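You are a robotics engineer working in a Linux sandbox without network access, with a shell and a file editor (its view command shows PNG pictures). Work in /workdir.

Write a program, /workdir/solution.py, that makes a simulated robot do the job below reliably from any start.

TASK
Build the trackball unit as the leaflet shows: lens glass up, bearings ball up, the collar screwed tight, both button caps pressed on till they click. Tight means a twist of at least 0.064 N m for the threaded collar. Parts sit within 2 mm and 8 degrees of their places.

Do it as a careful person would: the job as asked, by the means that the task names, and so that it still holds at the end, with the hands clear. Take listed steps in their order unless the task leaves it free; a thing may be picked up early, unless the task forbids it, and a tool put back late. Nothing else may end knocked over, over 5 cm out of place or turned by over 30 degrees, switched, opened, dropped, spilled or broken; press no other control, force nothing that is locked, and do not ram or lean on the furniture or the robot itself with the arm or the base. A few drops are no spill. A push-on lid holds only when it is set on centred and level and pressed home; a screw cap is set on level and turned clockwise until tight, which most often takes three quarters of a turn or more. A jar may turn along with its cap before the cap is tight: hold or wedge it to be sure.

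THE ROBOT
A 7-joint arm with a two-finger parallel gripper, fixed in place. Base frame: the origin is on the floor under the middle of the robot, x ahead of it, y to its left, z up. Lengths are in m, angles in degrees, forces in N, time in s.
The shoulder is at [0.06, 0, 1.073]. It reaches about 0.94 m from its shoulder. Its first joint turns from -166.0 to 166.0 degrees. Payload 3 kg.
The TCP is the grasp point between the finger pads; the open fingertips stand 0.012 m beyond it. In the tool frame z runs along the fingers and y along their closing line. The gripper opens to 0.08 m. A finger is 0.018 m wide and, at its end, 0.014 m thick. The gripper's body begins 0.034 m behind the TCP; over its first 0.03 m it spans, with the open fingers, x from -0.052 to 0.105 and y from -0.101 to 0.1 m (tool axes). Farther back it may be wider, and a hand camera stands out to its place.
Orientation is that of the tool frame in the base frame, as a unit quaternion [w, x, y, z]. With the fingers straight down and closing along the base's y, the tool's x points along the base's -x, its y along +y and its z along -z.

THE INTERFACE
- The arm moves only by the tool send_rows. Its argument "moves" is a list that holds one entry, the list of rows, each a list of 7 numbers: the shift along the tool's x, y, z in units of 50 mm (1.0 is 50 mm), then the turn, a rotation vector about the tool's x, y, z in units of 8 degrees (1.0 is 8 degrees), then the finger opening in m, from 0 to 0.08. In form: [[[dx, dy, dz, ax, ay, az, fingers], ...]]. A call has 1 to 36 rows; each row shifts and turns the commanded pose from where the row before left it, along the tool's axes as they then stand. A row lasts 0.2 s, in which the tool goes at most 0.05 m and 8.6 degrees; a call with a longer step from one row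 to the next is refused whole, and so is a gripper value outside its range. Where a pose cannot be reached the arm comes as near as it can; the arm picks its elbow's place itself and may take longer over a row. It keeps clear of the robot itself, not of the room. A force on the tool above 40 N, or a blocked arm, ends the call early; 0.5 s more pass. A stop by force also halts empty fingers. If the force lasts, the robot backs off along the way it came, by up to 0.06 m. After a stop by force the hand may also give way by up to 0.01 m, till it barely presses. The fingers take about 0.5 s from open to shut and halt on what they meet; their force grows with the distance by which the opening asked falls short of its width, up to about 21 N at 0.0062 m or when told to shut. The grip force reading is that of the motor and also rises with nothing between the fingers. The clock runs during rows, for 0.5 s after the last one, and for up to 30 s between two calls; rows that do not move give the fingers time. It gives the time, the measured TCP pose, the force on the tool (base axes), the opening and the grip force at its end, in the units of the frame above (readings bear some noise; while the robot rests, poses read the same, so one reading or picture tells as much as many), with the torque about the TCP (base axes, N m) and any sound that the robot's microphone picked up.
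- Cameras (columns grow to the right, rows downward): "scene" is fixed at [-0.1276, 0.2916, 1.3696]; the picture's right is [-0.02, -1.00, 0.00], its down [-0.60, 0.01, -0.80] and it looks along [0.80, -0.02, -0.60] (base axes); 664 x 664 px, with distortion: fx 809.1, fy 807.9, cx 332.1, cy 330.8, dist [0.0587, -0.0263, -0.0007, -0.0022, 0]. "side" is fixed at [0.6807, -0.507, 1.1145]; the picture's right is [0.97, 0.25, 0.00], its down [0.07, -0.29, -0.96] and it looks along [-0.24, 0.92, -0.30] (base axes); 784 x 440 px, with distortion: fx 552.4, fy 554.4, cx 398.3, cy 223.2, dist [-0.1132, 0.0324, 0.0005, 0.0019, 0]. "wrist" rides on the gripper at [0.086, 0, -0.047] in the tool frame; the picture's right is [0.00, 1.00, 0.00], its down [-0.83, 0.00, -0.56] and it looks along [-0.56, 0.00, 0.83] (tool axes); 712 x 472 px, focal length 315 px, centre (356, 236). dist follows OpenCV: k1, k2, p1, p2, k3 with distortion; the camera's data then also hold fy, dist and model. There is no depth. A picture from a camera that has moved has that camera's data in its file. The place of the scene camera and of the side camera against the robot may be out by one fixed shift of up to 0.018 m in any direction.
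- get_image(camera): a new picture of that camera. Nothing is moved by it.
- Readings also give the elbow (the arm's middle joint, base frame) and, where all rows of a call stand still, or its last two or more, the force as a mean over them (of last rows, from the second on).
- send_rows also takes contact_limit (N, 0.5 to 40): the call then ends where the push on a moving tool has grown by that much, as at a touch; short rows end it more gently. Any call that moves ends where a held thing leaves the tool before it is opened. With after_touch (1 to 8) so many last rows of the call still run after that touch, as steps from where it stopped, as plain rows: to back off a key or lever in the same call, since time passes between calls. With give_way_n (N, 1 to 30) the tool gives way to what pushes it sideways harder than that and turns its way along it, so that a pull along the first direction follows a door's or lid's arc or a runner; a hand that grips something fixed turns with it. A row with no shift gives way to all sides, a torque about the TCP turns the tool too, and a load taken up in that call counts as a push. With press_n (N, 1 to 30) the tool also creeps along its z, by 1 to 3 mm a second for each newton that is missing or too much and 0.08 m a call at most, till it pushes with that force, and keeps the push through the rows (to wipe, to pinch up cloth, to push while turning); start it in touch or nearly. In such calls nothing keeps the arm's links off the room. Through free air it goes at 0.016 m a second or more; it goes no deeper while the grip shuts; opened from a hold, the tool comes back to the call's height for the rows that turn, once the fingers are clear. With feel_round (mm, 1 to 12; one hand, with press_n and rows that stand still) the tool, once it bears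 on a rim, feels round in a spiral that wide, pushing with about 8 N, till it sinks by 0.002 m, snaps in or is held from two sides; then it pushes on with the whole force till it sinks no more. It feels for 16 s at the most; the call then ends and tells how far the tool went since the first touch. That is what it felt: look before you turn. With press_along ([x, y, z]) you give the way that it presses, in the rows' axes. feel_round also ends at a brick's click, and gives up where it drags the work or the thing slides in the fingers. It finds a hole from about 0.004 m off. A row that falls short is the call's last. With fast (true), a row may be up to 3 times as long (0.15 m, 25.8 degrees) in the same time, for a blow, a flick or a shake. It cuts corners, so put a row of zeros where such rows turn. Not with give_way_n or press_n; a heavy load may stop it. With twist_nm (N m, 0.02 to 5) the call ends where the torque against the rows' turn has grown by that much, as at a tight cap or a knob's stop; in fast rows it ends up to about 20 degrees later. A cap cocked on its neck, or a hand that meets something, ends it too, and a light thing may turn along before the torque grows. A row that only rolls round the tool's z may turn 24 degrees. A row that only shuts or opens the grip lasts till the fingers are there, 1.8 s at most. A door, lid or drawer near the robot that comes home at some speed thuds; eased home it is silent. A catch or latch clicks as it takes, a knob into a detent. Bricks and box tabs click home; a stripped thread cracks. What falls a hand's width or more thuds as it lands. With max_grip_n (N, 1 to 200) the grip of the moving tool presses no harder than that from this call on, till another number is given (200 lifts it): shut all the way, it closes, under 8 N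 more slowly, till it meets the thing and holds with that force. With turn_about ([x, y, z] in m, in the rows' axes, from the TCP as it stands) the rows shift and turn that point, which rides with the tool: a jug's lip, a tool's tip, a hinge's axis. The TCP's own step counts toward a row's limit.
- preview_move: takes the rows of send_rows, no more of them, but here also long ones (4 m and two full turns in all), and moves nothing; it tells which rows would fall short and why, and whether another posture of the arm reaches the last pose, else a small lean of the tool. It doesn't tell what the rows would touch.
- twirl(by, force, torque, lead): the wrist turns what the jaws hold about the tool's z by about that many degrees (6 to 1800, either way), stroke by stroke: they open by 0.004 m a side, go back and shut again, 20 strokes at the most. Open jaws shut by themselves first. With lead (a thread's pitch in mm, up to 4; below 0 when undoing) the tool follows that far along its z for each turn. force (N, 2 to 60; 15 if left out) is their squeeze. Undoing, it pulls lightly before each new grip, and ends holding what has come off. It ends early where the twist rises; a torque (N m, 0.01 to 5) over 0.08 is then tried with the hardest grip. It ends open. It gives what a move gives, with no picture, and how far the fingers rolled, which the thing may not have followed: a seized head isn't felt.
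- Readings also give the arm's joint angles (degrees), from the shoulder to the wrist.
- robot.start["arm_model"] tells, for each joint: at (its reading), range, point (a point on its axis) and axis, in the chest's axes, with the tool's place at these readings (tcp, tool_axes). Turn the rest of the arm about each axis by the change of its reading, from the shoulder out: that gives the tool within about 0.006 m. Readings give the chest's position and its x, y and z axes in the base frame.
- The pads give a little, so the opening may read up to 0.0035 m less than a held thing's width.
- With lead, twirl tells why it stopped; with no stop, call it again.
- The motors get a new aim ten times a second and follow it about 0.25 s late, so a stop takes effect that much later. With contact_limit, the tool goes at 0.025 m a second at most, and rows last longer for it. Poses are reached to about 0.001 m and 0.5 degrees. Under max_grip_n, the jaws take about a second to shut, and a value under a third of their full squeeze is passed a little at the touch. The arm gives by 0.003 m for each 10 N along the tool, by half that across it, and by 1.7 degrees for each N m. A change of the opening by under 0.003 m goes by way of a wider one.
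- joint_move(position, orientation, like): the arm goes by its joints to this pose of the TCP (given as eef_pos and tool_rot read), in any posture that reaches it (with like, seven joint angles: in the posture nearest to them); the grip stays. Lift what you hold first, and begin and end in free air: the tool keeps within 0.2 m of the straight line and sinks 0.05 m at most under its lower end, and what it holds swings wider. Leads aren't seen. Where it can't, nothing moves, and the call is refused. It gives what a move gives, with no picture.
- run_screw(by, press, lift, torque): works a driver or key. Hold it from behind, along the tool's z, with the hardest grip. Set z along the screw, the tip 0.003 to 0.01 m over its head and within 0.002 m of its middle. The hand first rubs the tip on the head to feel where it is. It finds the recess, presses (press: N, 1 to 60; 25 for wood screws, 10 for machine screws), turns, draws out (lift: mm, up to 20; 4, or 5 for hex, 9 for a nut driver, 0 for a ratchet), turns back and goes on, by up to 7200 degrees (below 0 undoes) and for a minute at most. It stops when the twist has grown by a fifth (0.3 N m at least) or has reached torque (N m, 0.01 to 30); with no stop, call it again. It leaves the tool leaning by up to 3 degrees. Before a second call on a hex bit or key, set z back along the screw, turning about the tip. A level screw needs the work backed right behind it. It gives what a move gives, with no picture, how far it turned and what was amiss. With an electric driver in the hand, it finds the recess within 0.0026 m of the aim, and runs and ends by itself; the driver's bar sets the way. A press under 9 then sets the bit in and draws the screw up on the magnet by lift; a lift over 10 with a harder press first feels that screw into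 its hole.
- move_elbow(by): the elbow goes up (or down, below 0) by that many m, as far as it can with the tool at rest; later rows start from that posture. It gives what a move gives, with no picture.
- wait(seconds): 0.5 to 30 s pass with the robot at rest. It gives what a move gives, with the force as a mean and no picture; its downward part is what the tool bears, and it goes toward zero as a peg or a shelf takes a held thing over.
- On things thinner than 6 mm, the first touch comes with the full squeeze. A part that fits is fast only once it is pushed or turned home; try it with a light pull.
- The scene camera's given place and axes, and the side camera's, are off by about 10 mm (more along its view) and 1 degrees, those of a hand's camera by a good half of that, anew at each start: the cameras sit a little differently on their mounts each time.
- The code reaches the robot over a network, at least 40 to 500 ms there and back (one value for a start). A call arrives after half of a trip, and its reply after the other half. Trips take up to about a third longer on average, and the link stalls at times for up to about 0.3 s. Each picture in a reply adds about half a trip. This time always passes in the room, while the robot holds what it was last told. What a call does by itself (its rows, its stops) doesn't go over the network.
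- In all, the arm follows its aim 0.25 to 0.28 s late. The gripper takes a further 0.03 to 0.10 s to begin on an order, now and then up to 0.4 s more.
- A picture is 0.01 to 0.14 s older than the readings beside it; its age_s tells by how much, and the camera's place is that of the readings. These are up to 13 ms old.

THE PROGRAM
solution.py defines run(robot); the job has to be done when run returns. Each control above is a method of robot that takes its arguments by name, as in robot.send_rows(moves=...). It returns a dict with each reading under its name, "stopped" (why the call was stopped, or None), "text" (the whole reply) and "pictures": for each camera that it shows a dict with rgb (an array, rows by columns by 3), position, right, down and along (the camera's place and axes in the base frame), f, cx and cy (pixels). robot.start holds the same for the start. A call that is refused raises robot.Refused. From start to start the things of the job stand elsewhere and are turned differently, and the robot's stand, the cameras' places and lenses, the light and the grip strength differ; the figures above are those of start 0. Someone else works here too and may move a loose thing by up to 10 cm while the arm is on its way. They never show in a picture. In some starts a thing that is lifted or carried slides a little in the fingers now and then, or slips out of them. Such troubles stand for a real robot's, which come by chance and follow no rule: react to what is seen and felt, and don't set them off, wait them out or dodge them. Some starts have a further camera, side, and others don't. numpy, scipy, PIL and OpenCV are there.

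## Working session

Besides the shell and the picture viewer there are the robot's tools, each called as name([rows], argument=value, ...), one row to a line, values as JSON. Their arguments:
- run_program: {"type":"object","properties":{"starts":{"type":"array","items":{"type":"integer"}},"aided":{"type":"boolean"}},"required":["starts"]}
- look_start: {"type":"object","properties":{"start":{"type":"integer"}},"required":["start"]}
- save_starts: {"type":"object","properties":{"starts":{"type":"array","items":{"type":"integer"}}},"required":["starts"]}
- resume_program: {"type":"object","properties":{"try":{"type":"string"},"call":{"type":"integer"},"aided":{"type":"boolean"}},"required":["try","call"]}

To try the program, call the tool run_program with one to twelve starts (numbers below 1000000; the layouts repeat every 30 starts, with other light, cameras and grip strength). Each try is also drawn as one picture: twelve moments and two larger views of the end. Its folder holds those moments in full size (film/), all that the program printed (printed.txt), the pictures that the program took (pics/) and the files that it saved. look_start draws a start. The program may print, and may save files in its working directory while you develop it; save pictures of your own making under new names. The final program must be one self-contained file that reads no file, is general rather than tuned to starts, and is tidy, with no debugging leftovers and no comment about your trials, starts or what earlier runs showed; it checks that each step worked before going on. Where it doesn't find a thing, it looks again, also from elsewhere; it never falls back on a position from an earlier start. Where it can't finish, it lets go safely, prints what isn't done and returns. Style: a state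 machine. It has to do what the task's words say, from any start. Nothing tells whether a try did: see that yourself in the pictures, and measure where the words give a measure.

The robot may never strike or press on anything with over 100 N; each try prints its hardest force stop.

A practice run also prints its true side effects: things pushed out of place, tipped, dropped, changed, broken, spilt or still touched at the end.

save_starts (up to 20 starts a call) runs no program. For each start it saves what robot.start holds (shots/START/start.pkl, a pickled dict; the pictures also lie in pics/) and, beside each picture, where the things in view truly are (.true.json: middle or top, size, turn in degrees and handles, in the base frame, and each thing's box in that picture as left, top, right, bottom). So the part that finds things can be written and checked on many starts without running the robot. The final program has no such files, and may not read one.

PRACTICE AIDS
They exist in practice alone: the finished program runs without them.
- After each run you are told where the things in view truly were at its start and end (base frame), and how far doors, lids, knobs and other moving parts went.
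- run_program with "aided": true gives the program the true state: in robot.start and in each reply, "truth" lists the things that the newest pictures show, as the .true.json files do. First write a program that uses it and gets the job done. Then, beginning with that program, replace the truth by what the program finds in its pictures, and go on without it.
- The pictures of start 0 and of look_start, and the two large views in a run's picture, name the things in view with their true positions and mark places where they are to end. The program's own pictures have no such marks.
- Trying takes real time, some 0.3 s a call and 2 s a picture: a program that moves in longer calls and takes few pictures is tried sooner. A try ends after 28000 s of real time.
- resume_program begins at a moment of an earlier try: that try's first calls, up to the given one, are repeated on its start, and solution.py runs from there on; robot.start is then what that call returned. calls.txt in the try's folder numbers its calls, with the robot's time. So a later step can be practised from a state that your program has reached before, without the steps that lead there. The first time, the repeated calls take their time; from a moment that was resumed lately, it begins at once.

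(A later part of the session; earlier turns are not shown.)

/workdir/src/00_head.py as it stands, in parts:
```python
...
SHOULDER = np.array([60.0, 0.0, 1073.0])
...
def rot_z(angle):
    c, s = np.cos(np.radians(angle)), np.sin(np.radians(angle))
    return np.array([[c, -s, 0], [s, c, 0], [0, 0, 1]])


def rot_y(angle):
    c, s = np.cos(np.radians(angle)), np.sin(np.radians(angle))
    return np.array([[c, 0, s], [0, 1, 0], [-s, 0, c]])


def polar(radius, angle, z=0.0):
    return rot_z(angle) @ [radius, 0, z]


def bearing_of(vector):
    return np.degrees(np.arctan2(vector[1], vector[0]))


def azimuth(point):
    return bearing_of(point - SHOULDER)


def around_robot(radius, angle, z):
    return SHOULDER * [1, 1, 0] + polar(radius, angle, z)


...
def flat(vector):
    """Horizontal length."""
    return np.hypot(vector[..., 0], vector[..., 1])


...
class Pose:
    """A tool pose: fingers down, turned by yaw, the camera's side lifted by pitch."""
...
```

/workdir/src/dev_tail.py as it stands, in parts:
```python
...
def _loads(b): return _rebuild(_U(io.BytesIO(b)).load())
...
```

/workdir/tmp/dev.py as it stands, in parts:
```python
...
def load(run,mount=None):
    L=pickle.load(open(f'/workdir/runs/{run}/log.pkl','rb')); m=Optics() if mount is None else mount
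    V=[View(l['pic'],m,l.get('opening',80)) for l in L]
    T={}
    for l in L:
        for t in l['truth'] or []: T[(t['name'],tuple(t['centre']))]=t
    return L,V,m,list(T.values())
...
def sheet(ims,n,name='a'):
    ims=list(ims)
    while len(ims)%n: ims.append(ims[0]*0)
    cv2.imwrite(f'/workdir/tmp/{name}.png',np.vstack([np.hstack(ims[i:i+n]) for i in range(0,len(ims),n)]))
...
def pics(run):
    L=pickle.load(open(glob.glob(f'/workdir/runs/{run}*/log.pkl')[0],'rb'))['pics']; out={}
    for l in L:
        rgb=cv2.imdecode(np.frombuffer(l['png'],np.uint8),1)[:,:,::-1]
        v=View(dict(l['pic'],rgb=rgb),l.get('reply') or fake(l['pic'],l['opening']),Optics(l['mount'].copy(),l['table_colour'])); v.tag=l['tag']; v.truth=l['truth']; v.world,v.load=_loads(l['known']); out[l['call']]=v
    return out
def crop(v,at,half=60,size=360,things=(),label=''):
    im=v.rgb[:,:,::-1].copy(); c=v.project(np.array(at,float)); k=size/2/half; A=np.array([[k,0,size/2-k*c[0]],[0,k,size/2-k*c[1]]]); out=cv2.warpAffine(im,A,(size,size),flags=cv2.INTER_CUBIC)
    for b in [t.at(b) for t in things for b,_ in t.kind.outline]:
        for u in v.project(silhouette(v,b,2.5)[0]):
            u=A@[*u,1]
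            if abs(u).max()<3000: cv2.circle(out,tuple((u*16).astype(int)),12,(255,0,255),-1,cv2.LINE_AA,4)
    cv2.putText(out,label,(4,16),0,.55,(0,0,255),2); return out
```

run_program(starts=[88,90,91,92,93,94,95,96,97,98,99], aided=true)

```text
start 88: the program ran to its end; ended at 834 s after 440 calls; force stops 0; side effects: none; picture: runs/029_start88/film.png
truly, at the start (base frame, m): weighted foot middle [0.656, 0.488, 0.757], turned 105.0 degrees; blue sensor board middle [0.462, 0.639, 0.755], turned -23.0 degrees; bearing carrier middle [0.694, 0.226, 0.747], turned 123.0 degrees; lens barrel middle [0.58, 0.383, 0.747], turned 169.0 degrees; ball bearing unit middle [0.618, 0.341, 0.748], turned -86.0 degrees; ball bearing unit middle [0.565, 0.422, 0.748], turned -164.0 degrees; ball bearing unit middle [0.647, 0.356, 0.748], turned -121.0 degrees; red ball middle [0.41, 0.429, 0.757], turned 40.0 degrees; threaded collar middle [0.54, 0.313, 0.766], turned -130.0 degrees; button cap middle [0.762, 0.279, 0.746], turned 103.0 degrees; button cap middle [0.804, 0.115, 0.746], turned -166.0 degrees; small parts tray middle [0.472, 0.591, 0.746], turned -43.0 degrees
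truly, at the end (base frame, m): weighted foot middle [0.645, 0.478, 0.757], turned 123.0 degrees; blue sensor board middle [0.645, 0.478, 0.766], turned 123.0 degrees; bearing carrier middle [0.645, 0.478, 0.772], turned 123.0 degrees; red ball middle [0.645, 0.478, 0.801], turned 34.0 degrees; threaded collar middle [0.645, 0.478, 0.782], turned -140.0 degrees; button cap middle [0.671, 0.439, 0.763], turned 124.0 degrees; button cap middle [0.619, 0.517, 0.763], turned 124.0 degrees; leaflet middle [0.78, 0.611, 0.873], turned -45.0 degrees; small parts tray middle [0.472, 0.591, 0.746], turned -43.0 degrees
insert: DROP at row 16
insert: DROP at row 15
insert: DROP at row 24
insert: DROP at row 8
The trackball unit is built.

start 90: the program ran to its end; ended at 911 s after 249 calls; force stops 0; side effects: none; picture: runs/029_start90/film.png
truly, at the start (base frame, m): weighted foot middle [0.545, 0.311, 0.757], turned -52.0 degrees; blue sensor board middle [0.435, 0.516, 0.755], turned -22.0 degrees; bearing carrier middle [0.651, 0.224, 0.747], turned 173.0 degrees; lens barrel middle [0.408, 0.433, 0.751], turned 70.0 degrees; ball bearing unit middle [0.397, 0.292, 0.748], turned -163.0 degrees; ball bearing unit middle [0.549, 0.204, 0.748], turned 12.0 degrees; ball bearing unit middle [0.42, 0.27, 0.748], turned 105.0 degrees; red ball middle [0.364, 0.368, 0.757], turned 116.0 degrees; threaded collar middle [0.718, 0.269, 0.766], turned 57.0 degrees; button cap middle [0.759, 0.098, 0.746], turned -60.0 degrees; button cap middle [0.641, 0.374, 0.746], turned 42.0 degrees; small parts tray middle [0.446, 0.468, 0.746], turned -42.0 degrees; leaflet middle [0.734, 0.487, 0.873], turned -50.0 degrees
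truly, at the end (base frame, m): weighted foot middle [0.545, 0.311, 0.757], turned -52.0 degrees; blue sensor board middle [0.526, 0.356, 0.764], turned -46.0 degrees; bearing carrier middle [0.651, 0.224, 0.747], turned 173.0 degrees; lens barrel middle [0.408, 0.433, 0.751], turned 70.0 degrees; ball bearing unit middle [0.397, 0.292, 0.748], turned -163.0 degrees; ball bearing unit middle [0.511, 0.239, 0.748], turned 11.0 degrees; ball bearing unit middle [0.42, 0.27, 0.748], turned 105.0 degrees; red ball middle [0.364, 0.368, 0.757], turned 116.0 degrees; threaded collar middle [0.718, 0.269, 0.766], turned 57.0 degrees; button cap middle [0.759, 0.098, 0.746], turned -60.0 degrees; button cap middle [0.641, 0.374, 0.746], turned 42.0 degrees; small parts tray middle [0.447, 0.468, 0.746], turned -42.0 degrees; leaflet middle [0.734, 0.487, 0.873], turned -50.0 degrees
insert: DROP at row 6
insert: stopped in row 17: the held thing left the tool; the commanded pose is now the measured one
put_aside: the board has left the fingers
pick: the board cannot be gripped where it is
pick: the board cannot be gripped where it is
pick: the board cannot be gripped where it is
pick: the board cannot be gripped where it is
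pick: the board cannot be gripped where it is
pick: the board cannot be gripped where it is
pick: the board cannot be gripped where it is
pick: the board cannot be gripped where it is
pick: the board cannot be gripped where it is
pick: the board cannot be gripped where it is
pick: the board cannot be gripped where it is
pick: the board cannot be gripped where it is
pick: the board cannot be gripped where it is
pick: the board cannot be gripped where it is
Not fitted: board, carrier, lens, bearing, bearing, bearing, ball, collar, orange cap, white cap

start 91: the program ran to its end; ended at 693 s after 255 calls; force stops 0; side effects: none; picture: runs/029_start91/film.png
truly, at the start (base frame, m): weighted foot middle [0.627, 0.56, 0.757], turned 61.0 degrees; blue sensor board middle [0.403, 0.687, 0.755], turned -2.0 degrees; bearing carrier middle [0.575, 0.409, 0.747], turned -53.0 degrees; lens barrel middle [0.476, 0.734, 0.746], turned -33.0 degrees; ball bearing unit middle [0.518, 0.501, 0.748], turned 59.0 degrees; ball bearing unit middle [0.554, 0.461, 0.748], turned 5.0 degrees; ball bearing unit middle [0.447, 0.627, 0.752], turned -34.0 degrees; red ball middle [0.67, 0.337, 0.757], turned 104.0 degrees; threaded collar middle [0.782, 0.444, 0.766], turned -171.0 degrees; button cap middle [0.741, 0.299, 0.746], turned 70.0 degrees; button cap middle [0.656, 0.42, 0.746], turned 165.0 degrees; small parts tray middle [0.429, 0.646, 0.746], turned -22.0 degrees
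truly, at the end (base frame, m): weighted foot middle [0.582, 0.534, 0.757], turned 79.0 degrees; blue sensor board middle [0.527, 0.544, 0.751], turned 44.0 degrees; bearing carrier middle [0.575, 0.409, 0.747], turned -53.0 degrees; lens barrel middle [0.476, 0.734, 0.746], turned -33.0 degrees; ball bearing unit middle [0.518, 0.501, 0.748], turned 59.0 degrees; ball bearing unit middle [0.554, 0.461, 0.748], turned 5.0 degrees; ball bearing unit middle [0.447, 0.627, 0.752], turned -34.0 degrees; red ball middle [0.67, 0.337, 0.757], turned 104.0 degrees; threaded collar middle [0.782, 0.444, 0.766], turned -171.0 degrees; button cap middle [0.741, 0.299, 0.746], turned 70.0 degrees; button cap middle [0.656, 0.42, 0.746], turned 165.0 degrees; small parts tray middle [0.429, 0.646, 0.746], turned -22.0 degrees; leaflet middle [0.78, 0.681, 0.873], turned -45.0 degrees
insert: DROP at row 18
pick: the board cannot be gripped where it is
pick: the board cannot be gripped where it is
pick: the board cannot be gripped where it is
pick: the board cannot be gripped where it is
pick: the board cannot be gripped where it is
pick: the board cannot be gripped where it is
pick: the board cannot be gripped where it is
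pick: the board cannot be gripped where it is
pick: the board cannot be gripped where it is
pick: the board cannot be gripped where it is
pick: the board cannot be gripped where it is
pick: the board cannot be gripped where it is
pick: the board cannot be gripped where it is
pick: the board cannot be gripped where it is
Not fitted: board, carrier, lens, bearing, bearing, bearing, ball, collar, orange cap, white cap

start 92: the program ran to its end; ended at 998 s after 433 calls; force stops 0; side effects: none; picture: runs/029_start92/film.png
truly, at the start (base frame, m): weighted foot middle [0.482, 0.445, 0.757], turned -70.0 degrees; blue sensor board middle [0.321, 0.699, 0.755], turned -23.0 degrees; bearing carrier middle [0.664, 0.422, 0.747], turned -20.0 degrees; lens barrel middle [0.357, 0.429, 0.747], turned 179.0 degrees; ball bearing unit middle [0.423, 0.714, 0.748], turned 59.0 degrees; ball bearing unit middle [0.536, 0.518, 0.748], turned -9.0 degrees; ball bearing unit middle [0.402, 0.338, 0.748], turned 32.0 degrees; red ball middle [0.585, 0.501, 0.757], turned -177.0 degrees; threaded collar middle [0.286, 0.508, 0.766], turned -147.0 degrees; button cap middle [0.659, 0.28, 0.746], turned 49.0 degrees; button cap middle [0.528, 0.574, 0.746], turned -68.0 degrees
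truly, at the end (base frame, m): weighted foot middle [0.528, 0.392, 0.757], turned -72.0 degrees; blue sensor board middle [0.528, 0.393, 0.766], turned -72.0 degrees; bearing carrier middle [0.528, 0.393, 0.772], turned -72.0 degrees; lens barrel middle [0.528, 0.392, 0.775], turned -149.0 degrees; ball bearing unit middle [0.518, 0.401, 0.782], turned 45.0 degrees; ball bearing unit middle [0.54, 0.396, 0.782], turned -12.0 degrees; ball bearing unit middle [0.488, 0.374, 0.745], turned 17.0 degrees; red ball middle [0.585, 0.501, 0.757], turned -177.0 degrees; threaded collar middle [0.286, 0.508, 0.766], turned -147.0 degrees; button cap middle [0.659, 0.28, 0.746], turned 49.0 degrees; button cap middle [0.528, 0.574, 0.746], turned -68.0 degrees; small parts tray middle [0.331, 0.651, 0.746], turned -43.0 degrees; leaflet middle [0.639, 0.681, 0.873], turned -45.0 degrees
calibrate: the foot is not where it was
insert: DROP at row 11
pick: the bearing cannot be gripped where it is
pick: the bearing cannot be gripped where it is
pick: the bearing cannot be gripped where it is
pick: the bearing cannot be gripped where it is
pick: the bearing cannot be gripped where it is
pick: the bearing cannot be gripped where it is
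pick: the bearing cannot be gripped where it is
pick: the bearing cannot be gripped where it is
pick: the bearing cannot be gripped where it is
pick: the bearing cannot be gripped where it is
pick: the bearing cannot be gripped where it is
pick: the bearing cannot be gripped where it is
pick: the bearing cannot be gripped where it is
pick: the bearing cannot be gripped where it is
pick: the bearing cannot be gripped where it is
pick: the bearing cannot be gripped where it is
pick: the bearing cannot be gripped where it is
Not fitted: bearing, ball, collar, orange cap, white cap

start 93: the program ran to its end; ended at 1227 s after 585 calls; force stops 0; side effects: none; picture: runs/029_start93/film.png
truly, at the start (base frame, m): weighted foot middle [0.472, 0.493, 0.757], turned -137.0 degrees; blue sensor board middle [0.342, 0.649, 0.755], turned -22.0 degrees; bearing carrier middle [0.35, 0.422, 0.747], turned 1.0 degrees; lens barrel middle [0.288, 0.478, 0.747], turned -50.0 degrees; ball bearing unit middle [0.557, 0.281, 0.748], turned -119.0 degrees; ball bearing unit middle [0.611, 0.307, 0.748], turned -101.0 degrees; ball bearing unit middle [0.556, 0.481, 0.748], turned -66.0 degrees; red ball middle [0.364, 0.53, 0.761], turned 112.0 degrees; threaded collar middle [0.516, 0.365, 0.766], turned -101.0 degrees; button cap middle [0.606, 0.438, 0.746], turned 41.0 degrees; button cap middle [0.778, 0.289, 0.746], turned -16.0 degrees
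truly, at the end (base frame, m): weighted foot middle [0.472, 0.493, 0.757], turned -137.0 degrees; blue sensor board middle [0.472, 0.493, 0.766], turned -137.0 degrees; bearing carrier middle [0.472, 0.493, 0.772], turned -135.0 degrees; lens barrel middle [0.472, 0.493, 0.775], turned -47.0 degrees; ball bearing unit middle [0.481, 0.483, 0.782], turned -144.0 degrees; ball bearing unit middle [0.475, 0.506, 0.782], turned -124.0 degrees; ball bearing unit middle [0.459, 0.489, 0.782], turned 122.0 degrees; red ball middle [0.472, 0.493, 0.802], turned -22.0 degrees; threaded collar middle [0.472, 0.493, 0.782], turned -98.0 degrees; button cap middle [0.633, 0.406, 0.746], turned 32.0 degrees; button cap middle [0.422, 0.419, 0.75], turned -22.0 degrees; small parts tray middle [0.354, 0.601, 0.746], turned -42.0 degrees; leaflet middle [0.686, 0.585, 0.873], turned -47.0 degrees
insert: DROP at row 18
insert: DROP at row 23
insert: DROP at row 33
pick: the orange cap cannot be gripped where it is
pick: the orange cap cannot be gripped where it is
pick: the orange cap cannot be gripped where it is
pick: the orange cap cannot be gripped where it is
pick: the orange cap cannot be gripped where it is
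pick: the orange cap cannot be gripped where it is
pick: the orange cap cannot be gripped where it is
pick: the orange cap cannot be gripped where it is
pick: the orange cap cannot be gripped where it is
pick: the orange cap cannot be gripped where it is
pick: the orange cap cannot be gripped where it is
pick: the orange cap cannot be gripped where it is
pick: the orange cap cannot be gripped where it is
pick: the orange cap cannot be gripped where it is
pick: the orange cap cannot be gripped where it is
pick: the orange cap cannot be gripped where it is
Not fitted: orange cap, white cap

start 94: the program ran to its end; ended at 677 s after 270 calls; force stops 0; side effects: none; picture: runs/029_start94/film.png
truly, at the start (base frame, m): weighted foot middle [0.522, 0.343, 0.757], turned 67.0 degrees; blue sensor board middle [0.414, 0.6, 0.755], turned -27.0 degrees; bearing carrier middle [0.528, 0.155, 0.747], turned 23.0 degrees; lens barrel middle [0.456, 0.481, 0.751], turned 45.0 degrees; ball bearing unit middle [0.33, 0.349, 0.748], turned -48.0 degrees; ball bearing unit middle [0.272, 0.626, 0.748], turned -118.0 degrees; ball bearing unit middle [0.365, 0.389, 0.748], turned 79.0 degrees; red ball middle [0.311, 0.694, 0.757], turned -50.0 degrees; threaded collar middle [0.61, 0.26, 0.766], turned 179.0 degrees; button cap middle [0.59, 0.108, 0.746], turned -108.0 degrees; button cap middle [0.809, 0.167, 0.746], turned -164.0 degrees
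truly, at the end (base frame, m): weighted foot middle [0.557, 0.427, 0.757], turned 71.0 degrees; blue sensor board middle [0.433, 0.578, 0.752], turned -12.0 degrees; bearing carrier middle [0.528, 0.155, 0.747], turned 23.0 degrees; lens barrel middle [0.456, 0.481, 0.751], turned 45.0 degrees; ball bearing unit middle [0.33, 0.349, 0.748], turned -48.0 degrees; ball bearing unit middle [0.272, 0.626, 0.748], turned -118.0 degrees; ball bearing unit middle [0.365, 0.389, 0.748], turned 79.0 degrees; red ball middle [0.311, 0.694, 0.757], turned -50.0 degrees; threaded collar middle [0.61, 0.26, 0.766], turned 179.0 degrees; button cap middle [0.59, 0.108, 0.746], turned -108.0 degrees; button cap middle [0.809, 0.167, 0.746], turned -164.0 degrees; small parts tray middle [0.421, 0.551, 0.746], turned -47.0 degrees; leaflet middle [0.674, 0.575, 0.873], turned -45.0 degrees
calibrate: the foot is not where it was
survey: a pose is out of reach
insert: DROP at row 6
pick: the board cannot be gripped where it is
pick: the board cannot be gripped where it is
pick: the board cannot be gripped where it is
pick: the board cannot be gripped where it is
pick: the board cannot be gripped where it is
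pick: the board cannot be gripped where it is
pick: the board cannot be gripped where it is
pick: the board cannot be gripped where it is
pick: the board cannot be gripped where it is
pick: the board cannot be gripped where it is
pick: the board cannot be gripped where it is
pick: the board cannot be gripped where it is
pick: the board cannot be gripped where it is
pick: the board cannot be gripped where it is
Not fitted: board, carrier, lens, bearing, bearing, bearing, ball, collar, orange cap, white cap

start 95: the program ran to its end; ended at 1231 s after 454 calls; force stops 0; side effects: none; picture: runs/029_start95/film.png
truly, at the start (base frame, m): weighted foot middle [0.39, 0.586, 0.757], turned 165.0 degrees; blue sensor board middle [0.093, 0.543, 0.755], turned 28.0 degrees; bearing carrier middle [0.705, 0.452, 0.747], turned 84.0 degrees; lens barrel middle [0.126, 0.742, 0.747], turned 97.0 degrees; ball bearing unit middle [0.34, 0.496, 0.748], turned -30.0 degrees; ball bearing unit middle [0.413, 0.494, 0.748], turned 138.0 degrees; ball bearing unit middle [0.268, 0.645, 0.748], turned -168.0 degrees; red ball middle [0.544, 0.579, 0.757], turned -20.0 degrees; threaded collar middle [0.547, 0.423, 0.766], turned -78.0 degrees; button cap middle [0.32, 0.404, 0.746], turned -73.0 degrees; button cap middle [0.499, 0.513, 0.746], turned 16.0 degrees; small parts tray middle [0.137, 0.521, 0.746], turned 8.0 degrees
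truly, at the end (base frame, m): weighted foot middle [0.39, 0.586, 0.757], turned 165.0 degrees; blue sensor board middle [0.39, 0.585, 0.766], turned 165.0 degrees; bearing carrier middle [0.39, 0.585, 0.772], turned 165.0 degrees; lens barrel middle [0.39, 0.585, 0.775], turned 110.0 degrees; ball bearing unit middle [0.403, 0.589, 0.782], turned -24.0 degrees; ball bearing unit middle [0.387, 0.573, 0.782], turned 143.0 degrees; ball bearing unit middle [0.379, 0.594, 0.784], turned 64.0 degrees; red ball middle [0.544, 0.579, 0.757], turned -20.0 degrees; threaded collar middle [0.547, 0.423, 0.766], turned -78.0 degrees; button cap middle [0.32, 0.404, 0.746], turned -73.0 degrees; button cap middle [0.499, 0.513, 0.746], turned 16.0 degrees; leaflet middle [0.37, 0.784, 0.873], turned 0.0 degrees; small parts tray middle [0.137, 0.521, 0.746], turned 8.0 degrees
insert: DROP at row 25
pick: the spot is not free
insert: DROP at row 22
pick: the bearing cannot be gripped where it is
pick: the bearing cannot be gripped where it is
pick: the bearing cannot be gripped where it is
pick: the bearing cannot be gripped where it is
pick: the bearing cannot be gripped where it is
pick: the bearing cannot be gripped where it is
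pick: the bearing cannot be gripped where it is
pick: the bearing cannot be gripped where it is
pick: the bearing cannot be gripped where it is
pick: the bearing cannot be gripped where it is
pick: the bearing cannot be gripped where it is
pick: the bearing cannot be gripped where it is
pick: the bearing cannot be gripped where it is
pick: the bearing cannot be gripped where it is
pick: the bearing cannot be gripped where it is
pick: the bearing cannot be gripped where it is
Not fitted: bearing, ball, collar, orange cap, white cap

start 96: the program ran to its end; ended at 1001 s after 474 calls; force stops 0; side effects: tb ball on the floor; picture: runs/029_start96/film.png
truly, at the start (base frame, m): weighted foot middle [0.55, 0.383, 0.757], turned 92.0 degrees; blue sensor board middle [0.317, 0.699, 0.755], turned -25.0 degrees; bearing carrier middle [0.3, 0.455, 0.747], turned 135.0 degrees; lens barrel middle [0.398, 0.738, 0.747], turned -162.0 degrees; ball bearing unit middle [0.279, 0.582, 0.748], turned 40.0 degrees; ball bearing unit middle [0.512, 0.619, 0.748], turned 158.0 degrees; ball bearing unit middle [0.296, 0.785, 0.748], turned 148.0 degrees; red ball middle [0.246, 0.663, 0.761], turned -69.0 degrees; threaded collar middle [0.421, 0.442, 0.766], turned 5.0 degrees; button cap middle [0.709, 0.299, 0.746], turned -44.0 degrees; button cap middle [0.628, 0.187, 0.746], turned -140.0 degrees; small parts tray middle [0.325, 0.651, 0.746], turned -45.0 degrees
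truly, at the end (base frame, m): weighted foot middle [0.549, 0.383, 0.757], turned 91.0 degrees; blue sensor board middle [0.549, 0.382, 0.766], turned 91.0 degrees; bearing carrier middle [0.549, 0.382, 0.772], turned 91.0 degrees; lens barrel middle [0.549, 0.382, 0.775], turned 164.0 degrees; ball bearing unit middle [0.555, 0.394, 0.782], turned 23.0 degrees; ball bearing unit middle [0.536, 0.382, 0.782], turned 124.0 degrees; ball bearing unit middle [0.556, 0.371, 0.782], turned 126.0 degrees; red ball middle [0.28, -0.208, 0.017], turned 49.0 degrees; threaded collar middle [0.549, 0.383, 0.782], turned -120.0 degrees; button cap middle [0.55, 0.336, 0.763], turned -89.0 degrees; button cap middle [0.548, 0.43, 0.763], turned -89.0 degrees; leaflet middle [0.639, 0.681, 0.873], turned -45.0 degrees; small parts tray middle [0.322, 0.648, 0.746], turned -45.0 degrees
insert: DROP at row 31
insert: DROP at row 23
pick: the fingers did not get the bearing
pick: the fingers met something
insert: DROP at row 15
insert: DROP at row 19
The trackball unit is built.

start 97: the program ran to its end; ended at 580 s after 305 calls; force stops 0; side effects: none; picture: runs/029_start97/film.png
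truly, at the start (base frame, m): weighted foot middle [0.553, 0.527, 0.757], turned -115.0 degrees; blue sensor board middle [0.363, 0.679, 0.755], turned -22.0 degrees; bearing carrier middle [0.781, 0.234, 0.747], turned 131.0 degrees; lens barrel middle [0.516, 0.381, 0.747], turned -32.0 degrees; ball bearing unit middle [0.464, 0.628, 0.752], turned -29.0 degrees; ball bearing unit middle [0.427, 0.459, 0.748], turned 98.0 degrees; ball bearing unit middle [0.456, 0.706, 0.748], turned 139.0 degrees; red ball middle [0.58, 0.374, 0.757], turned 139.0 degrees; threaded collar middle [0.65, 0.419, 0.766], turned 58.0 degrees; button cap middle [0.601, 0.295, 0.746], turned -180.0 degrees; button cap middle [0.684, 0.491, 0.746], turned -101.0 degrees
truly, at the end (base frame, m): weighted foot middle [0.553, 0.527, 0.757], turned -115.0 degrees; blue sensor board middle [0.553, 0.527, 0.766], turned -115.0 degrees; bearing carrier middle [0.552, 0.527, 0.772], turned -113.0 degrees; lens barrel middle [0.553, 0.527, 0.775], turned -34.0 degrees; ball bearing unit middle [0.186, 0.684, 0.748], turned -13.0 degrees; ball bearing unit middle [0.565, 0.522, 0.782], turned 96.0 degrees; ball bearing unit middle [0.551, 0.539, 0.782], turned 153.0 degrees; red ball middle [0.58, 0.374, 0.757], turned 139.0 degrees; threaded collar middle [0.65, 0.419, 0.766], turned 58.0 degrees; button cap middle [0.601, 0.295, 0.746], turned -180.0 degrees; button cap middle [0.684, 0.491, 0.746], turned -101.0 degrees; small parts tray middle [0.374, 0.632, 0.746], turned -43.0 degrees; leaflet middle [0.71, 0.681, 0.873], turned -45.0 degrees
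pick: the lens is not where it was
pick: stopped in row 8: the held thing left the tool; the commanded pose is now the measured one
find_part: a pose is out of reach
examine_foot: a pose is out of reach
examine_foot: a pose is out of reach
examine_foot: a pose is out of reach
examine_foot: a pose is out of reach
examine_foot: a pose is out of reach
examine_foot: a pose is out of reach
examine_foot: a pose is out of reach
examine_foot: a pose is out of reach
examine_foot: a pose is out of reach
examine_foot: a pose is out of reach
examine_foot: a pose is out of reach
examine_foot: a pose is out of reach
examine_foot: a pose is out of reach
examine_foot: a pose is out of reach
Not fitted: bearing, ball, collar, orange cap, white cap

start 98: the program ran to its end; ended at 1508 s after 662 calls; force stops 0; side effects: tb ball on the floor; picture: runs/029_start98/film.png
truly, at the start (base frame, m): weighted foot middle [0.603, 0.522, 0.757], turned 172.0 degrees; blue sensor board middle [0.365, 0.654, 0.755], turned -23.0 degrees; bearing carrier middle [0.726, 0.157, 0.747], turned -177.0 degrees; lens barrel middle [0.434, 0.784, 0.747], turned 3.0 degrees; ball bearing unit middle [0.541, 0.447, 0.748], turned 32.0 degrees; ball bearing unit middle [0.666, 0.445, 0.748], turned 63.0 degrees; ball bearing unit middle [0.47, 0.513, 0.748], turned -66.0 degrees; red ball middle [0.31, 0.768, 0.757], turned 52.0 degrees; threaded collar middle [0.464, 0.425, 0.766], turned -34.0 degrees; button cap middle [0.653, 0.307, 0.746], turned 26.0 degrees; button cap middle [0.718, 0.285, 0.746], turned -16.0 degrees; small parts tray middle [0.376, 0.606, 0.746], turned -43.0 degrees
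truly, at the end (base frame, m): weighted foot middle [0.592, 0.511, 0.757], turned 172.0 degrees; blue sensor board middle [0.592, 0.511, 0.766], turned 171.0 degrees; bearing carrier middle [0.592, 0.511, 0.772], turned 171.0 degrees; lens barrel middle [0.592, 0.511, 0.775], turned 13.0 degrees; ball bearing unit middle [0.59, 0.498, 0.782], turned -85.0 degrees; ball bearing unit middle [0.604, 0.516, 0.782], turned 74.0 degrees; ball bearing unit middle [0.582, 0.519, 0.782], turned -53.0 degrees; red ball middle [0.103, 0.284, 0.017], turned 136.0 degrees; threaded collar middle [0.464, 0.425, 0.766], turned -34.0 degrees; button cap middle [0.653, 0.307, 0.746], turned 26.0 degrees; button cap middle [0.718, 0.285, 0.746], turned -16.0 degrees; small parts tray middle [0.376, 0.606, 0.746], turned -43.0 degrees; leaflet middle [0.71, 0.681, 0.873], turned -45.0 degrees
calibrate: the foot is not where it was
insert: DROP at row 20
insert: DROP at row 25
search: the ball is not to be found
search: the ball is not to be found
search: the ball is not to be found
search: the ball is not to be found
search: the ball is not to be found
search: the ball is not to be found
search: the ball is not to be found
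Traceback (most recent call last):
  File "solution.py", line 2072, in run
    try: b.run(getattr(b, first))
         ~~~~~^^^^^^^^^^^^^^^^^^^
  File "solution.py", line 1614, in run
    state = state()
  File "solution.py", line 2058, in g
    try: return f()
                ~^^
  File "solution.py", line 1968, in search
    views = self.inspect(spot, (0, 120), 260)
  File "solution.py", line 1491, in inspect
    return [self.look_from(chosen[yaw]) for yaw in order]
            ~~~~~~~~~~~~~~^^^^^^^^^^^^^
  File "solution.py", line 1475, in look_from
    return self.picture()
           ~~~~~~~~~~~~^^
  File "solution.py", line 1444, in picture
    return View(self.robot.get_image(camera="wrist")["pictures"]["wrist"], self.arm.reply, self.optics)
                ~~~~~~~~~~~~~~~~~~~~^^^^^^^^^^^^^^^^
  File "solution.py", line 2026, in call
    if FAULTS and s.n - s.since > 420: raise KeyboardInterrupt
                                       ^^^^^^^^^^^^^^^^^^^^^^^
KeyboardInterrupt

start 99: the program ran to its end; ended at 1121 s after 461 calls; force stops 0; side effects: none; picture: runs/029_start99/film.png
truly, at the start (base frame, m): weighted foot middle [0.641, 0.048, 0.757], turned 146.0 degrees; blue sensor board middle [0.768, 0.27, 0.755], turned -70.0 degrees; bearing carrier middle [0.614, 0.181, 0.747], turned -77.0 degrees; lens barrel middle [0.587, 0.25, 0.747], turned -11.0 degrees; ball bearing unit middle [0.719, 0.359, 0.748], turned -150.0 degrees; ball bearing unit middle [0.65, -0.086, 0.748], turned 13.0 degrees; ball bearing unit middle [0.664, -0.042, 0.748], turned 114.0 degrees; red ball middle [0.633, 0.312, 0.757], turned -91.0 degrees; threaded collar middle [0.726, -0.147, 0.766], turned -11.0 degrees; button cap middle [0.792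, -0.252, 0.746], turned 14.0 degrees; button cap middle [0.794, 0.055, 0.746], turned 174.0 degrees
truly, at the end (base frame, m): weighted foot middle [0.641, 0.049, 0.757], turned 146.0 degrees; blue sensor board middle [0.641, 0.049, 0.766], turned 146.0 degrees; bearing carrier middle [0.641, 0.049, 0.772], turned 146.0 degrees; lens barrel middle [0.641, 0.049, 0.775], turned -8.0 degrees; ball bearing unit middle [0.635, 0.061, 0.782], turned 64.0 degrees; ball bearing unit middle [0.654, 0.048, 0.782], turned 9.0 degrees; ball bearing unit middle [0.633, 0.038, 0.782], turned 94.0 degrees; red ball middle [0.641, 0.049, 0.801], turned 10.0 degrees; threaded collar middle [0.641, 0.049, 0.782], turned -11.0 degrees; button cap middle [0.68, 0.022, 0.763], turned 146.0 degrees; button cap middle [0.602, 0.075, 0.763], turned 146.0 degrees; small parts tray middle [0.74, 0.23, 0.746], turned -90.0 degrees; leaflet middle [0.957, 0.026, 0.873], turned -91.0 degrees
insert: DROP at row 16
insert: DROP at row 9
insert: DROP at row 35
insert: DROP at row 27
The trackball unit is built.
```

```bash
cd /workdir; python3 tmp/drops.py 029 | cut -c1-220
```

```text
029_start88 440 DONE
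    board0 0+89 Wxfpi[D]RxfpirOK  @55 [125, 31, 11] tilt 0 
    carrier1 89+48 fpi[D]RxfpirOK  @101 [-94, 42, 7] tilt 0 
    ball6 252+42 fpi[D]RxfpirOK  @264 [44, 105, 17] tilt 10 
    collar7 294+92 fpi[D]RxsfpitrOK  @305 [-103, 178, 26] tilt 0 
029_start90 249 FAILED
    board0 0+249 Wfpi[D]Rxfpi[slip]Ra[slip]Rxfp!Rxfp!Rxfp!Rxfp!Rxfp!Rxfp!Rxfp!Rxfp!Rxfp  @38 [-192, 33, 6] tilt 0 @61 [-47, 13, 24] tilt 16 78 board cannot be gripped where |91 board cannot be gripped where |104 board ca
029_start91 255 FAILED
    board0 0+255 Wxxfpi[D]Rxfp!Rxfp!Rxfp!Rxfp!Rxfp!Rxfp!Rxfp!Rxfp!Rxfp!Rxfp!Rxfp!Rxfp!R  @70 [0, 56, 11] tilt 23 84 board cannot be gripped where |97 board cannot be gripped where |110 board cannot be gripped where |123 
029_start92 433 FAILED
    board0 0+78 W!RWfpirOK  25 foot is not where it was
    bearing4 148+69 fpi[D]RxfpfpirOK  @161 [5, -44, 4] tilt 90 
    bearing5 217+216 fp!Rxfp!Rxfp!Rxfp!Rxfp!Rxfp!Rxfp!Rxfp!Rxfp!Rxfp!Rxfp!Rxfp!Rxfp!Rxfp!Rx  223 bearing cannot be gripped wher|236 bearing cannot be gripped wher|249 bearing cannot be gripped wher|262 bearing cannot be 
029_start93 585 FAILED
    bearing3 107+46 fpi[D]RxfpirOK  @119 [61, 20, 20] tilt 89 
    ball6 221+78 fpi[D]RxsfpirOK  @233 [-85, 332, 16] tilt 80 
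    orange cap8 360+225 fpi[D]Rxfp!Rxfp!Rxfp!Rxfp!Rxfp!Rxfp!Rxfp!Rxfp!Rxfp!Rxfp!Rxfp!Rxfp!Rxfp  @372 [87, 20, 9] tilt 90 386 orange cap cannot be gripped w|399 orange cap cannot be gripped w|412 orange cap cannot be grip
029_start94 270 FAILED
    board0 0+270 W!RW!RWfpi[D]Rxfp!Rxfp!Rxfp!Rxfp!Rxfp!Rxfp!Rxfp!Rxfp!Rxfp!Rxfp!Rxfp!Rx  @83 [101, 168, 12] tilt 14 25 foot is not where it was|40 a pose is out of reach|97 board cannot be gripped where |110 board cannot
029_start95 454 FAILED
    board0 0+108 Wfpi[D]Rxfp!RaxfpirOK  @39 [81, 31, 11] tilt 23 66 spot is not free
    bearing5 227+227 fpi[D]Rxfp!Rxfp!Rxfp!Rxfp!Rxfp!Rxfp!Rxfp!Rxfp!Rxfp!Rxfp!Rxfp!Rxfp!Rxfp  @239 [13, -6, 44] tilt 18 253 bearing cannot be gripped wher|266 bearing cannot be gripped wher|279 bearing cannot be gripped w
029_start96 474 DONE
    board0 0+46 Wfpi[D]RxOK  @38 [0, 0, 26] tilt 0 
    carrier1 46+20 fpi[D]RxOK  @58 [0, 0, 33] tilt 0 
    bearing4 135+118 fp!Rxfpfp!RxsxfpfpirOK  146 fingers did not get bearing|180 fingers met something
    collar7 303+106 fpi[D]RxsfpfpitrOK  @314 [4, 107, 27] tilt 90 
    orange cap8 409+31 fpirxOK  
    white cap9 440+33 fpi[D]RxhxOK  @452 [-47, 0, 24] tilt 0 
029_start97 305 FAILED
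    lens2 73+44 fp!RxsfpirOK  81 lens is not where it was
    bearing3 117+74 fp[slip]RxfpirOK  @133 [41, -328, 5] tilt 90 
    bearing5 234+71 fpfpf!Rx!Rx!Rx!Rx!Rx!Rx!Rx!Rx!Rx!Rx!Rx!Rx!Rx!Rx!GIVEUP  275 a pose is out of reach|277 a pose is out of reach|279 a pose is out of reach|281 a pose is out of reach
029_start98 662 FAILED
    board0 0+95 W!RWxfpirOK  25 foot is not where it was
    bearing3 165+20 fpi[D]RxOK  @177 [0, 13, 42] tilt 0 
    ball6 241+421 fpfpi[D]Rxs!Rxs!Rxs!Rxs!Rxs!Rxs!Rxs!Rxs  @270 [452, 294, -723] tilt 75 326 ball is not to be found|380 ball is not to be found|434 ball is not to be found|490 ball is not to be found
029_start99 461 DONE
    carrier1 51+68 fpi[D]RxfpfpirOK  @63 [37, -54, 15] tilt 26 
    bearing5 203+47 fpi[D]RxfpirOK  @216 [93, -244, 11] tilt 0 
    ball6 250+46 fpi[D]RxsfpirOK  @262 [83, -225, 20] tilt 115 
    white cap9 378+82 fpi[D]RxffpfpfpirOK  @390 [-47, 12, 25] tilt 13 
```

```bash
cd /workdir; grep -B3 -m2 "out of reach" runs/029_start97/calls.log | cut -c1-330 | sed -E "s/\['mean force[^]]*\]'//"; grep -B2 -m1 "out of reach" runs/029_start94/calls.log | cut -c1-330; grep -E "found|feet" runs/029_start9[248]/dev.log; for f in runs/029*/calls.log; do grep -o "j3 [-0-9.]*" $f | awk '{v=$2<0?-$2:$2; if(v>m)m=v} END{printf "%d ",m}'; done; grep -c "joint_move\| 0 {'pos" runs/029*/calls.log | cut -d: -f2 | tr '\n' ' '
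```

```text
271 pick:bearing5 1 {} 540.1 [185.6, 681.4, 755.7] [0.0, 1.1, -0.7] [0.03, -0.03, 0.02] 0.0147 0.1 j3 35.7 ]
272 pick:bearing5 6 {} 541.9 [186.0, 681.2, 780.5] [0.0, 0.5, 0.3] [0.0, 0.01, 0.01] 0.0147 0.0 j3 34.8 ]
273 find_part:bearing5 10 {} 545.1 [189.9, 623.6, 814.4] [-0.5, 0.1, -0.1] [0.02, -0.02, -0.02] 0.0147 0.2 j3 -2.9 ]
275 find_part:bearing5 36 {} 547.5 [196.3, 629.2, 814.1] [-0.6, 0.2, 0.2] [0.03, 0.04, 0.02] 0.0147 0.0 j3 -15.1 ['out of reach, approached as far as the arm can: row 6 (row 6: joint 5, 6 at its end (1 is at the shoulder); short by 0.005 m and 8.0 degrees)']
276 recover:bearing5 1 {} 548.3 [195.9, 629.4, 814.1] [-0.5, 0.7, 0.2] [-0.02, 0.04, 0.02] 0.0147 0.1 j3 -15.2 ]
277 examine_foot:bearing5 16 {} 549.8 [208.0, 625.0, 814.3] [-0.2, 0.0, 0.0] [-0.01, 0.02, 0.01] 0.0147 0.1 j3 -15.0 ['out of reach, approached as far as the arm can: row 3 (row 3: joint 5, 6 at its end (1 is at the shoulder); short by 0.025 m and 2.0 degrees)']
36 survey:board0 14 {} 89.9 [309.6, 555.2, 904.8] [-0.7, 0.0, -0.7] [0.01, 0.01, 0.02] 0.0799 0.0 j3 155.6 ['mean force: [-0.25, -0.25, 0.0]']
38 survey:board0 8 {} 92.5 [484.5, 436.4, 904.5] [-0.5, 1.1, -0.4] [0.03, -0.01, -0.01] 0.0799 0.0 j3 159.5 ['mean force: [0.09, 0.0, 0.18]']
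40 survey:board0 8 {} 93.9 [518.2, 388.6, 904.5] [-0.5, 0.4, 0.4] [-0.02, -0.04, 0.01] 0.0799 0.2 j3 163.4 ['out of reach, approached as far as the arm can: row 2 (row 2: joint 3, 6 at its end (1 is at the shoulder); short by 0.012 m and 1.0 degrees)']
runs/029_start92/dev.log:17 survey:board0 found 0.66 0.90 0.44
runs/029_start92/dev.log:25 calibrate:board0 feet 0.05 0.04
runs/029_start92/dev.log:43 survey:board0 found 0.63 0.93 0.41
runs/029_start92/dev.log:51 calibrate:board0 feet 0.78 0.71
runs/029_start94/dev.log:17 survey:board0 found 0.65 0.89 0.37
runs/029_start94/dev.log:25 calibrate:board0 feet 0.16 0.13
runs/029_start94/dev.log:60 survey:board0 found 0.40 0.74 0.50
runs/029_start94/dev.log:70 calibrate:board0 feet 0.84 0.77
runs/029_start98/dev.log:17 survey:board0 found 0.88 0.89 0.45
runs/029_start98/dev.log:25 calibrate:board0 feet 0.44 0.40
runs/029_start98/dev.log:43 survey:board0 found 0.64 0.71 0.41
runs/029_start98/dev.log:51 calibrate:board0 feet 0.66 0.60
runs/029_start98/dev.log:326 search:ball6 TROUBLE the ball is not to be found
runs/029_start98/dev.log:380 search:ball6 TROUBLE the ball is not to be found
runs/029_start98/dev.log:434 search:ball6 TROUBLE the ball is not to be found
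runs/029_start98/dev.log:490 search:ball6 TROUBLE the ball is not to be found
runs/029_start98/dev.log:545 search:ball6 TROUBLE the ball is not to be found
runs/029_start98/dev.log:598 search:ball6 TROUBLE the ball is not to be found
runs/029_start98/dev.log:654 search:ball6 TROUBLE the ball is not to be found
47 52 46 71 56 163 67 52 54 68 46 0 1 0 1 1 2 3 2 1 5 1 
```

```bash
cd /workdir; cat > tmp/t29.py <<'EOF'
exec(open('/workdir/tmp/dev.py').read())
S=pickle.load(open(sorted(glob.glob('/workdir/shots/*/start.pkl'))[0],'rb')); M=S['arm_model']; J=M['joints']
print([j['range'] for j in J])
def fk(q):
    p=np.array(M['tcp'])*1000; A=np.array(M['tool_axes']).T
    for j,a in list(zip(J,q))[::-1]:
        R=Rotation.from_rotvec(np.array(j['axis'])*(a-j['at']),degrees=True).as_matrix(); c=np.array(j['point'])*1000; p=c+R@(p-c); A=R@A
    return p+[0,0,1073],A
def ik(pose,j3=0):
    az=azimuth(pose.p); q0=np.array([az,10,120,0,55,az-pose.yaw],float)
    def r(q):
        p,A=fk([q[0],q[1],j3,*q[2:]]); return np.r_[(p-pose.p)/5,Rotation.from_matrix(A.T@pose.R).as_rotvec(degrees=True)]
    s=least_squares(r,q0); return s.x,s.cost
def bend(pose):
    along=pose.R[:,2]; flange=pose.p-207*along; outward=flange-SHOULDER; outward-=along*(outward@along)
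    wrist=flange-88*outward/np.linalg.norm(outward)-SHOULDER; d=np.linalg.norm(wrist)
    dip=np.degrees(np.arctan2(-wrist[2],flat(wrist))+np.arccos(min(1,(393**2+d*d-327**2)/(2*393*d))))+12
    fore=rot_z(bearing_of(wrist))@rot_y(dip)[:,0]
    return np.degrees(np.arccos(fore@along)),np.degrees(np.arctan2(np.cross(fore,along)@polar(1,bearing_of(wrist)+90),fore@along))
for r,z,yaw,pitch in [(610,905,180,48),(640,760,180,45),(640,814,180,45),(640,814,150,45),(640,814,120,45),(640,814,90,45),(560,830,180,35),(480,930,180,35),(480,800,180,20),(480,760,0,-22),(600,760,0,-22),(750,760,180,45),(750,820,180,20),(450,760,0,0),(560,910,110,30)]:
    P=Pose(around_robot(r,40,z),40+yaw,pitch); q,c=ik(P); print(r,z,yaw,pitch,q.round(),round(c,2),np.round(bend(P)))
EOF
python3 tmp/t29.py
```

```text
Traceback (most recent call last):
  File "/workdir/tmp/t29.py", line 2, in <module>
    S=pickle.load(open(sorted(glob.glob('/workdir/shots/*/start.pkl'))[0],'rb')); M=S['arm_model']; J=M['joints']
                                                                                                      ~^^^^^^^^^^
KeyError: 'joints'
```

```bash
cd /workdir; python3 -c "
import pickle,glob
S=pickle.load(open(sorted(glob.glob('/workdir/shots/*/start.pkl'))[0],'rb')); print(str(S['arm_model'])[:1300])"
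```

```text
{'at': [5.5, -11.96, 0.56, 131.89, 0.13, 60.06, 5.98], 'range': [[-164.0, 164.0], [-99.0, 99.0], [-164.0, 164.0], [6.0, 174.0], [-164.0, 164.0], [-33.0, 179.0], [-209.0, 119.0]], 'point': [[0.06, 0.0, 0.0], [0.06, 0.0, 0.0], [-0.0052, -0.0063, 0.3091], [0.0751, 0.0023, 0.3262], [0.447, 0.0414, 0.2061], [0.447, 0.0414, 0.2061], [0.5345, 0.0506, 0.0991]], 'axis': [[0.0, 0.0, 1.0], [-0.0959, 0.9954, 0.0], [-0.2062, -0.0199, 0.9783], [-0.1053, 0.9944, -0.002], [0.8619, 0.0903, -0.4991], [-0.1042, 0.9946, -0.0001], [0.0001, -0.0001, -1.0]], 'slides': [False, False, False, False, False, False, False], 'tcp': [0.5345, 0.0506, -0.0009], 'tool_axes': [[-1.0, 0.0, -0.0001], [0.0, 1.0, -0.0001], [0.0001, -0.0001, -1.0]]}
```

```bash
cd /workdir; sed -i "s/J=M\['joints'\]/J=[dict(at=a,range=r,point=p,axis=x) for a,r,p,x in zip(M['at'],M['range'],M['point'],M['axis'])]/" tmp/t29.py; python3 tmp/t29.py | tail -15
```

```text
610 905 180 48 [  40.   25.  138.   -0.  -32. -180.] 0.0 [ 32. -32.]
640 760 180 45 [  40.   50.  122.   -0.  -37. -180.] 0.0 [ 37. -37.]
640 814 180 45 [  40.   41.  127.   -0.  -33. -180.] 0.0 [ 33. -33.]
640 814 150 45 [  56.   47.  111.   70.  -33. -210.] 0.0 [ 32. -23.]
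640 814 120 45 [ 46.  36. 110. -77.  42. -49.] 0.0 [42.  6.]
640 814 90 45 [ 50.  43.  97. -52.  62. -45.] 0.0 [61. 48.]
560 830 180 35 [  40.   28.  142.   -0.  -25. -180.] 0.0 [ 25. -25.]
480 930 180 35 [  40.    1.  160.   -0.  -17. -180.] 0.0 [ 16. -16.]
480 800 180 20 [  40.   22.  151.   -0.  -13. -180.] 0.0 [ 13. -13.]
480 760 0 -22 [ 40.  31. 148.  -0. -21.   0.] 0.0 [ 21. -21.]
600 760 0 -22 [ 40.  39. 126.  -0.  -7.   0.] 0.0 [ 7. -7.]
750 760 180 45 [  40.   59.   98.   -0.  -22. -180.] 0.0 [ 22. -22.]
750 820 180 20 [  40.   47.   93.    0.   20. -180.] 0.0 [20. 20.]
450 760 0 0 [ 40.  24. 144.   0.  11.  -0.] 0.0 [11. 11.]
560 910 110 30 [ 45.  15. 127. -48.  40. -67.] 0.0 [40. 28.]
```

```bash
cd /workdir; cat > tmp/t30.py <<'EOF'
# t30.py run:call ... : the target as believed at a pick snapshot, drawn in the last two pictures
exec(open('/workdir/tmp/dev.py').read())
NM={'board':'board','carrier':'carrier','lens':'lens','bearing':'ball bearing','ball':'red ball','collar':'collar','orange cap':'cap','white cap':'cap'}
ims=[]
for a in sys.argv[1:]:
    run,c=a.split(':'); c=int(c); L=pickle.load(open(glob.glob(f'/workdir/runs/{run}*/log.pkl')[0],'rb')); P=pics(run)
    c=max(k for k in L['snaps'] if k<=c); st=_loads(L['snaps'][c]); t=st['target']; cs=[k for k in P if k<=c][-2:]
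    T=min((x for k in cs for x in P[k].truth if NM[t.kind.name] in x['name']),key=lambda x:np.linalg.norm(np.array(x['centre'])*1000-t.middle))
    print(a,st['_state'],t.kind.name,'err',(t.middle-np.array(T['centre'])*1000).round(1),f"tilt {t.tilt:.0f}/{T['tilt']} s {t.score:.2f} r {flat(t.p-SHOULDER):.0f} bottom {t.bottom-st['world'].table:.1f}")
    ims+=[crop(P[k],t.middle,75,300,[t],a) for k in cs]
sheet(ims,4)
EOF
python3 tmp/t30.py 029_start90:78 029_start91:84 029_start92:223 029_start93:386 029_start94:97 029_start95:253
```

```text
029_start90:78 recover board err [-0.6 -0.2 -0.2] tilt 16/16 s 0.79 r 586 bottom 16.5
029_start91:84 recover board err [ 0.7 -0.2 -1.9] tilt 23/23 s 0.89 r 717 bottom -0.3
029_start92:223 recover bearing err [1.7 0.9 0.5] tilt 90/90 s 0.47 r 572 bottom 0.0
029_start93:386 recover orange cap err [-0.   0.4 -0.1] tilt 90/90 s 0.81 r 554 bottom -0.5
029_start94:97 recover board err [ 0.1  0.3 -2.3] tilt 14/14 s 0.94 r 688 bottom 3.6
029_start95:253 recover bearing err [0.4 0.2 0.3] tilt 19/18 s 0.92 r 677 bottom 34.7
```

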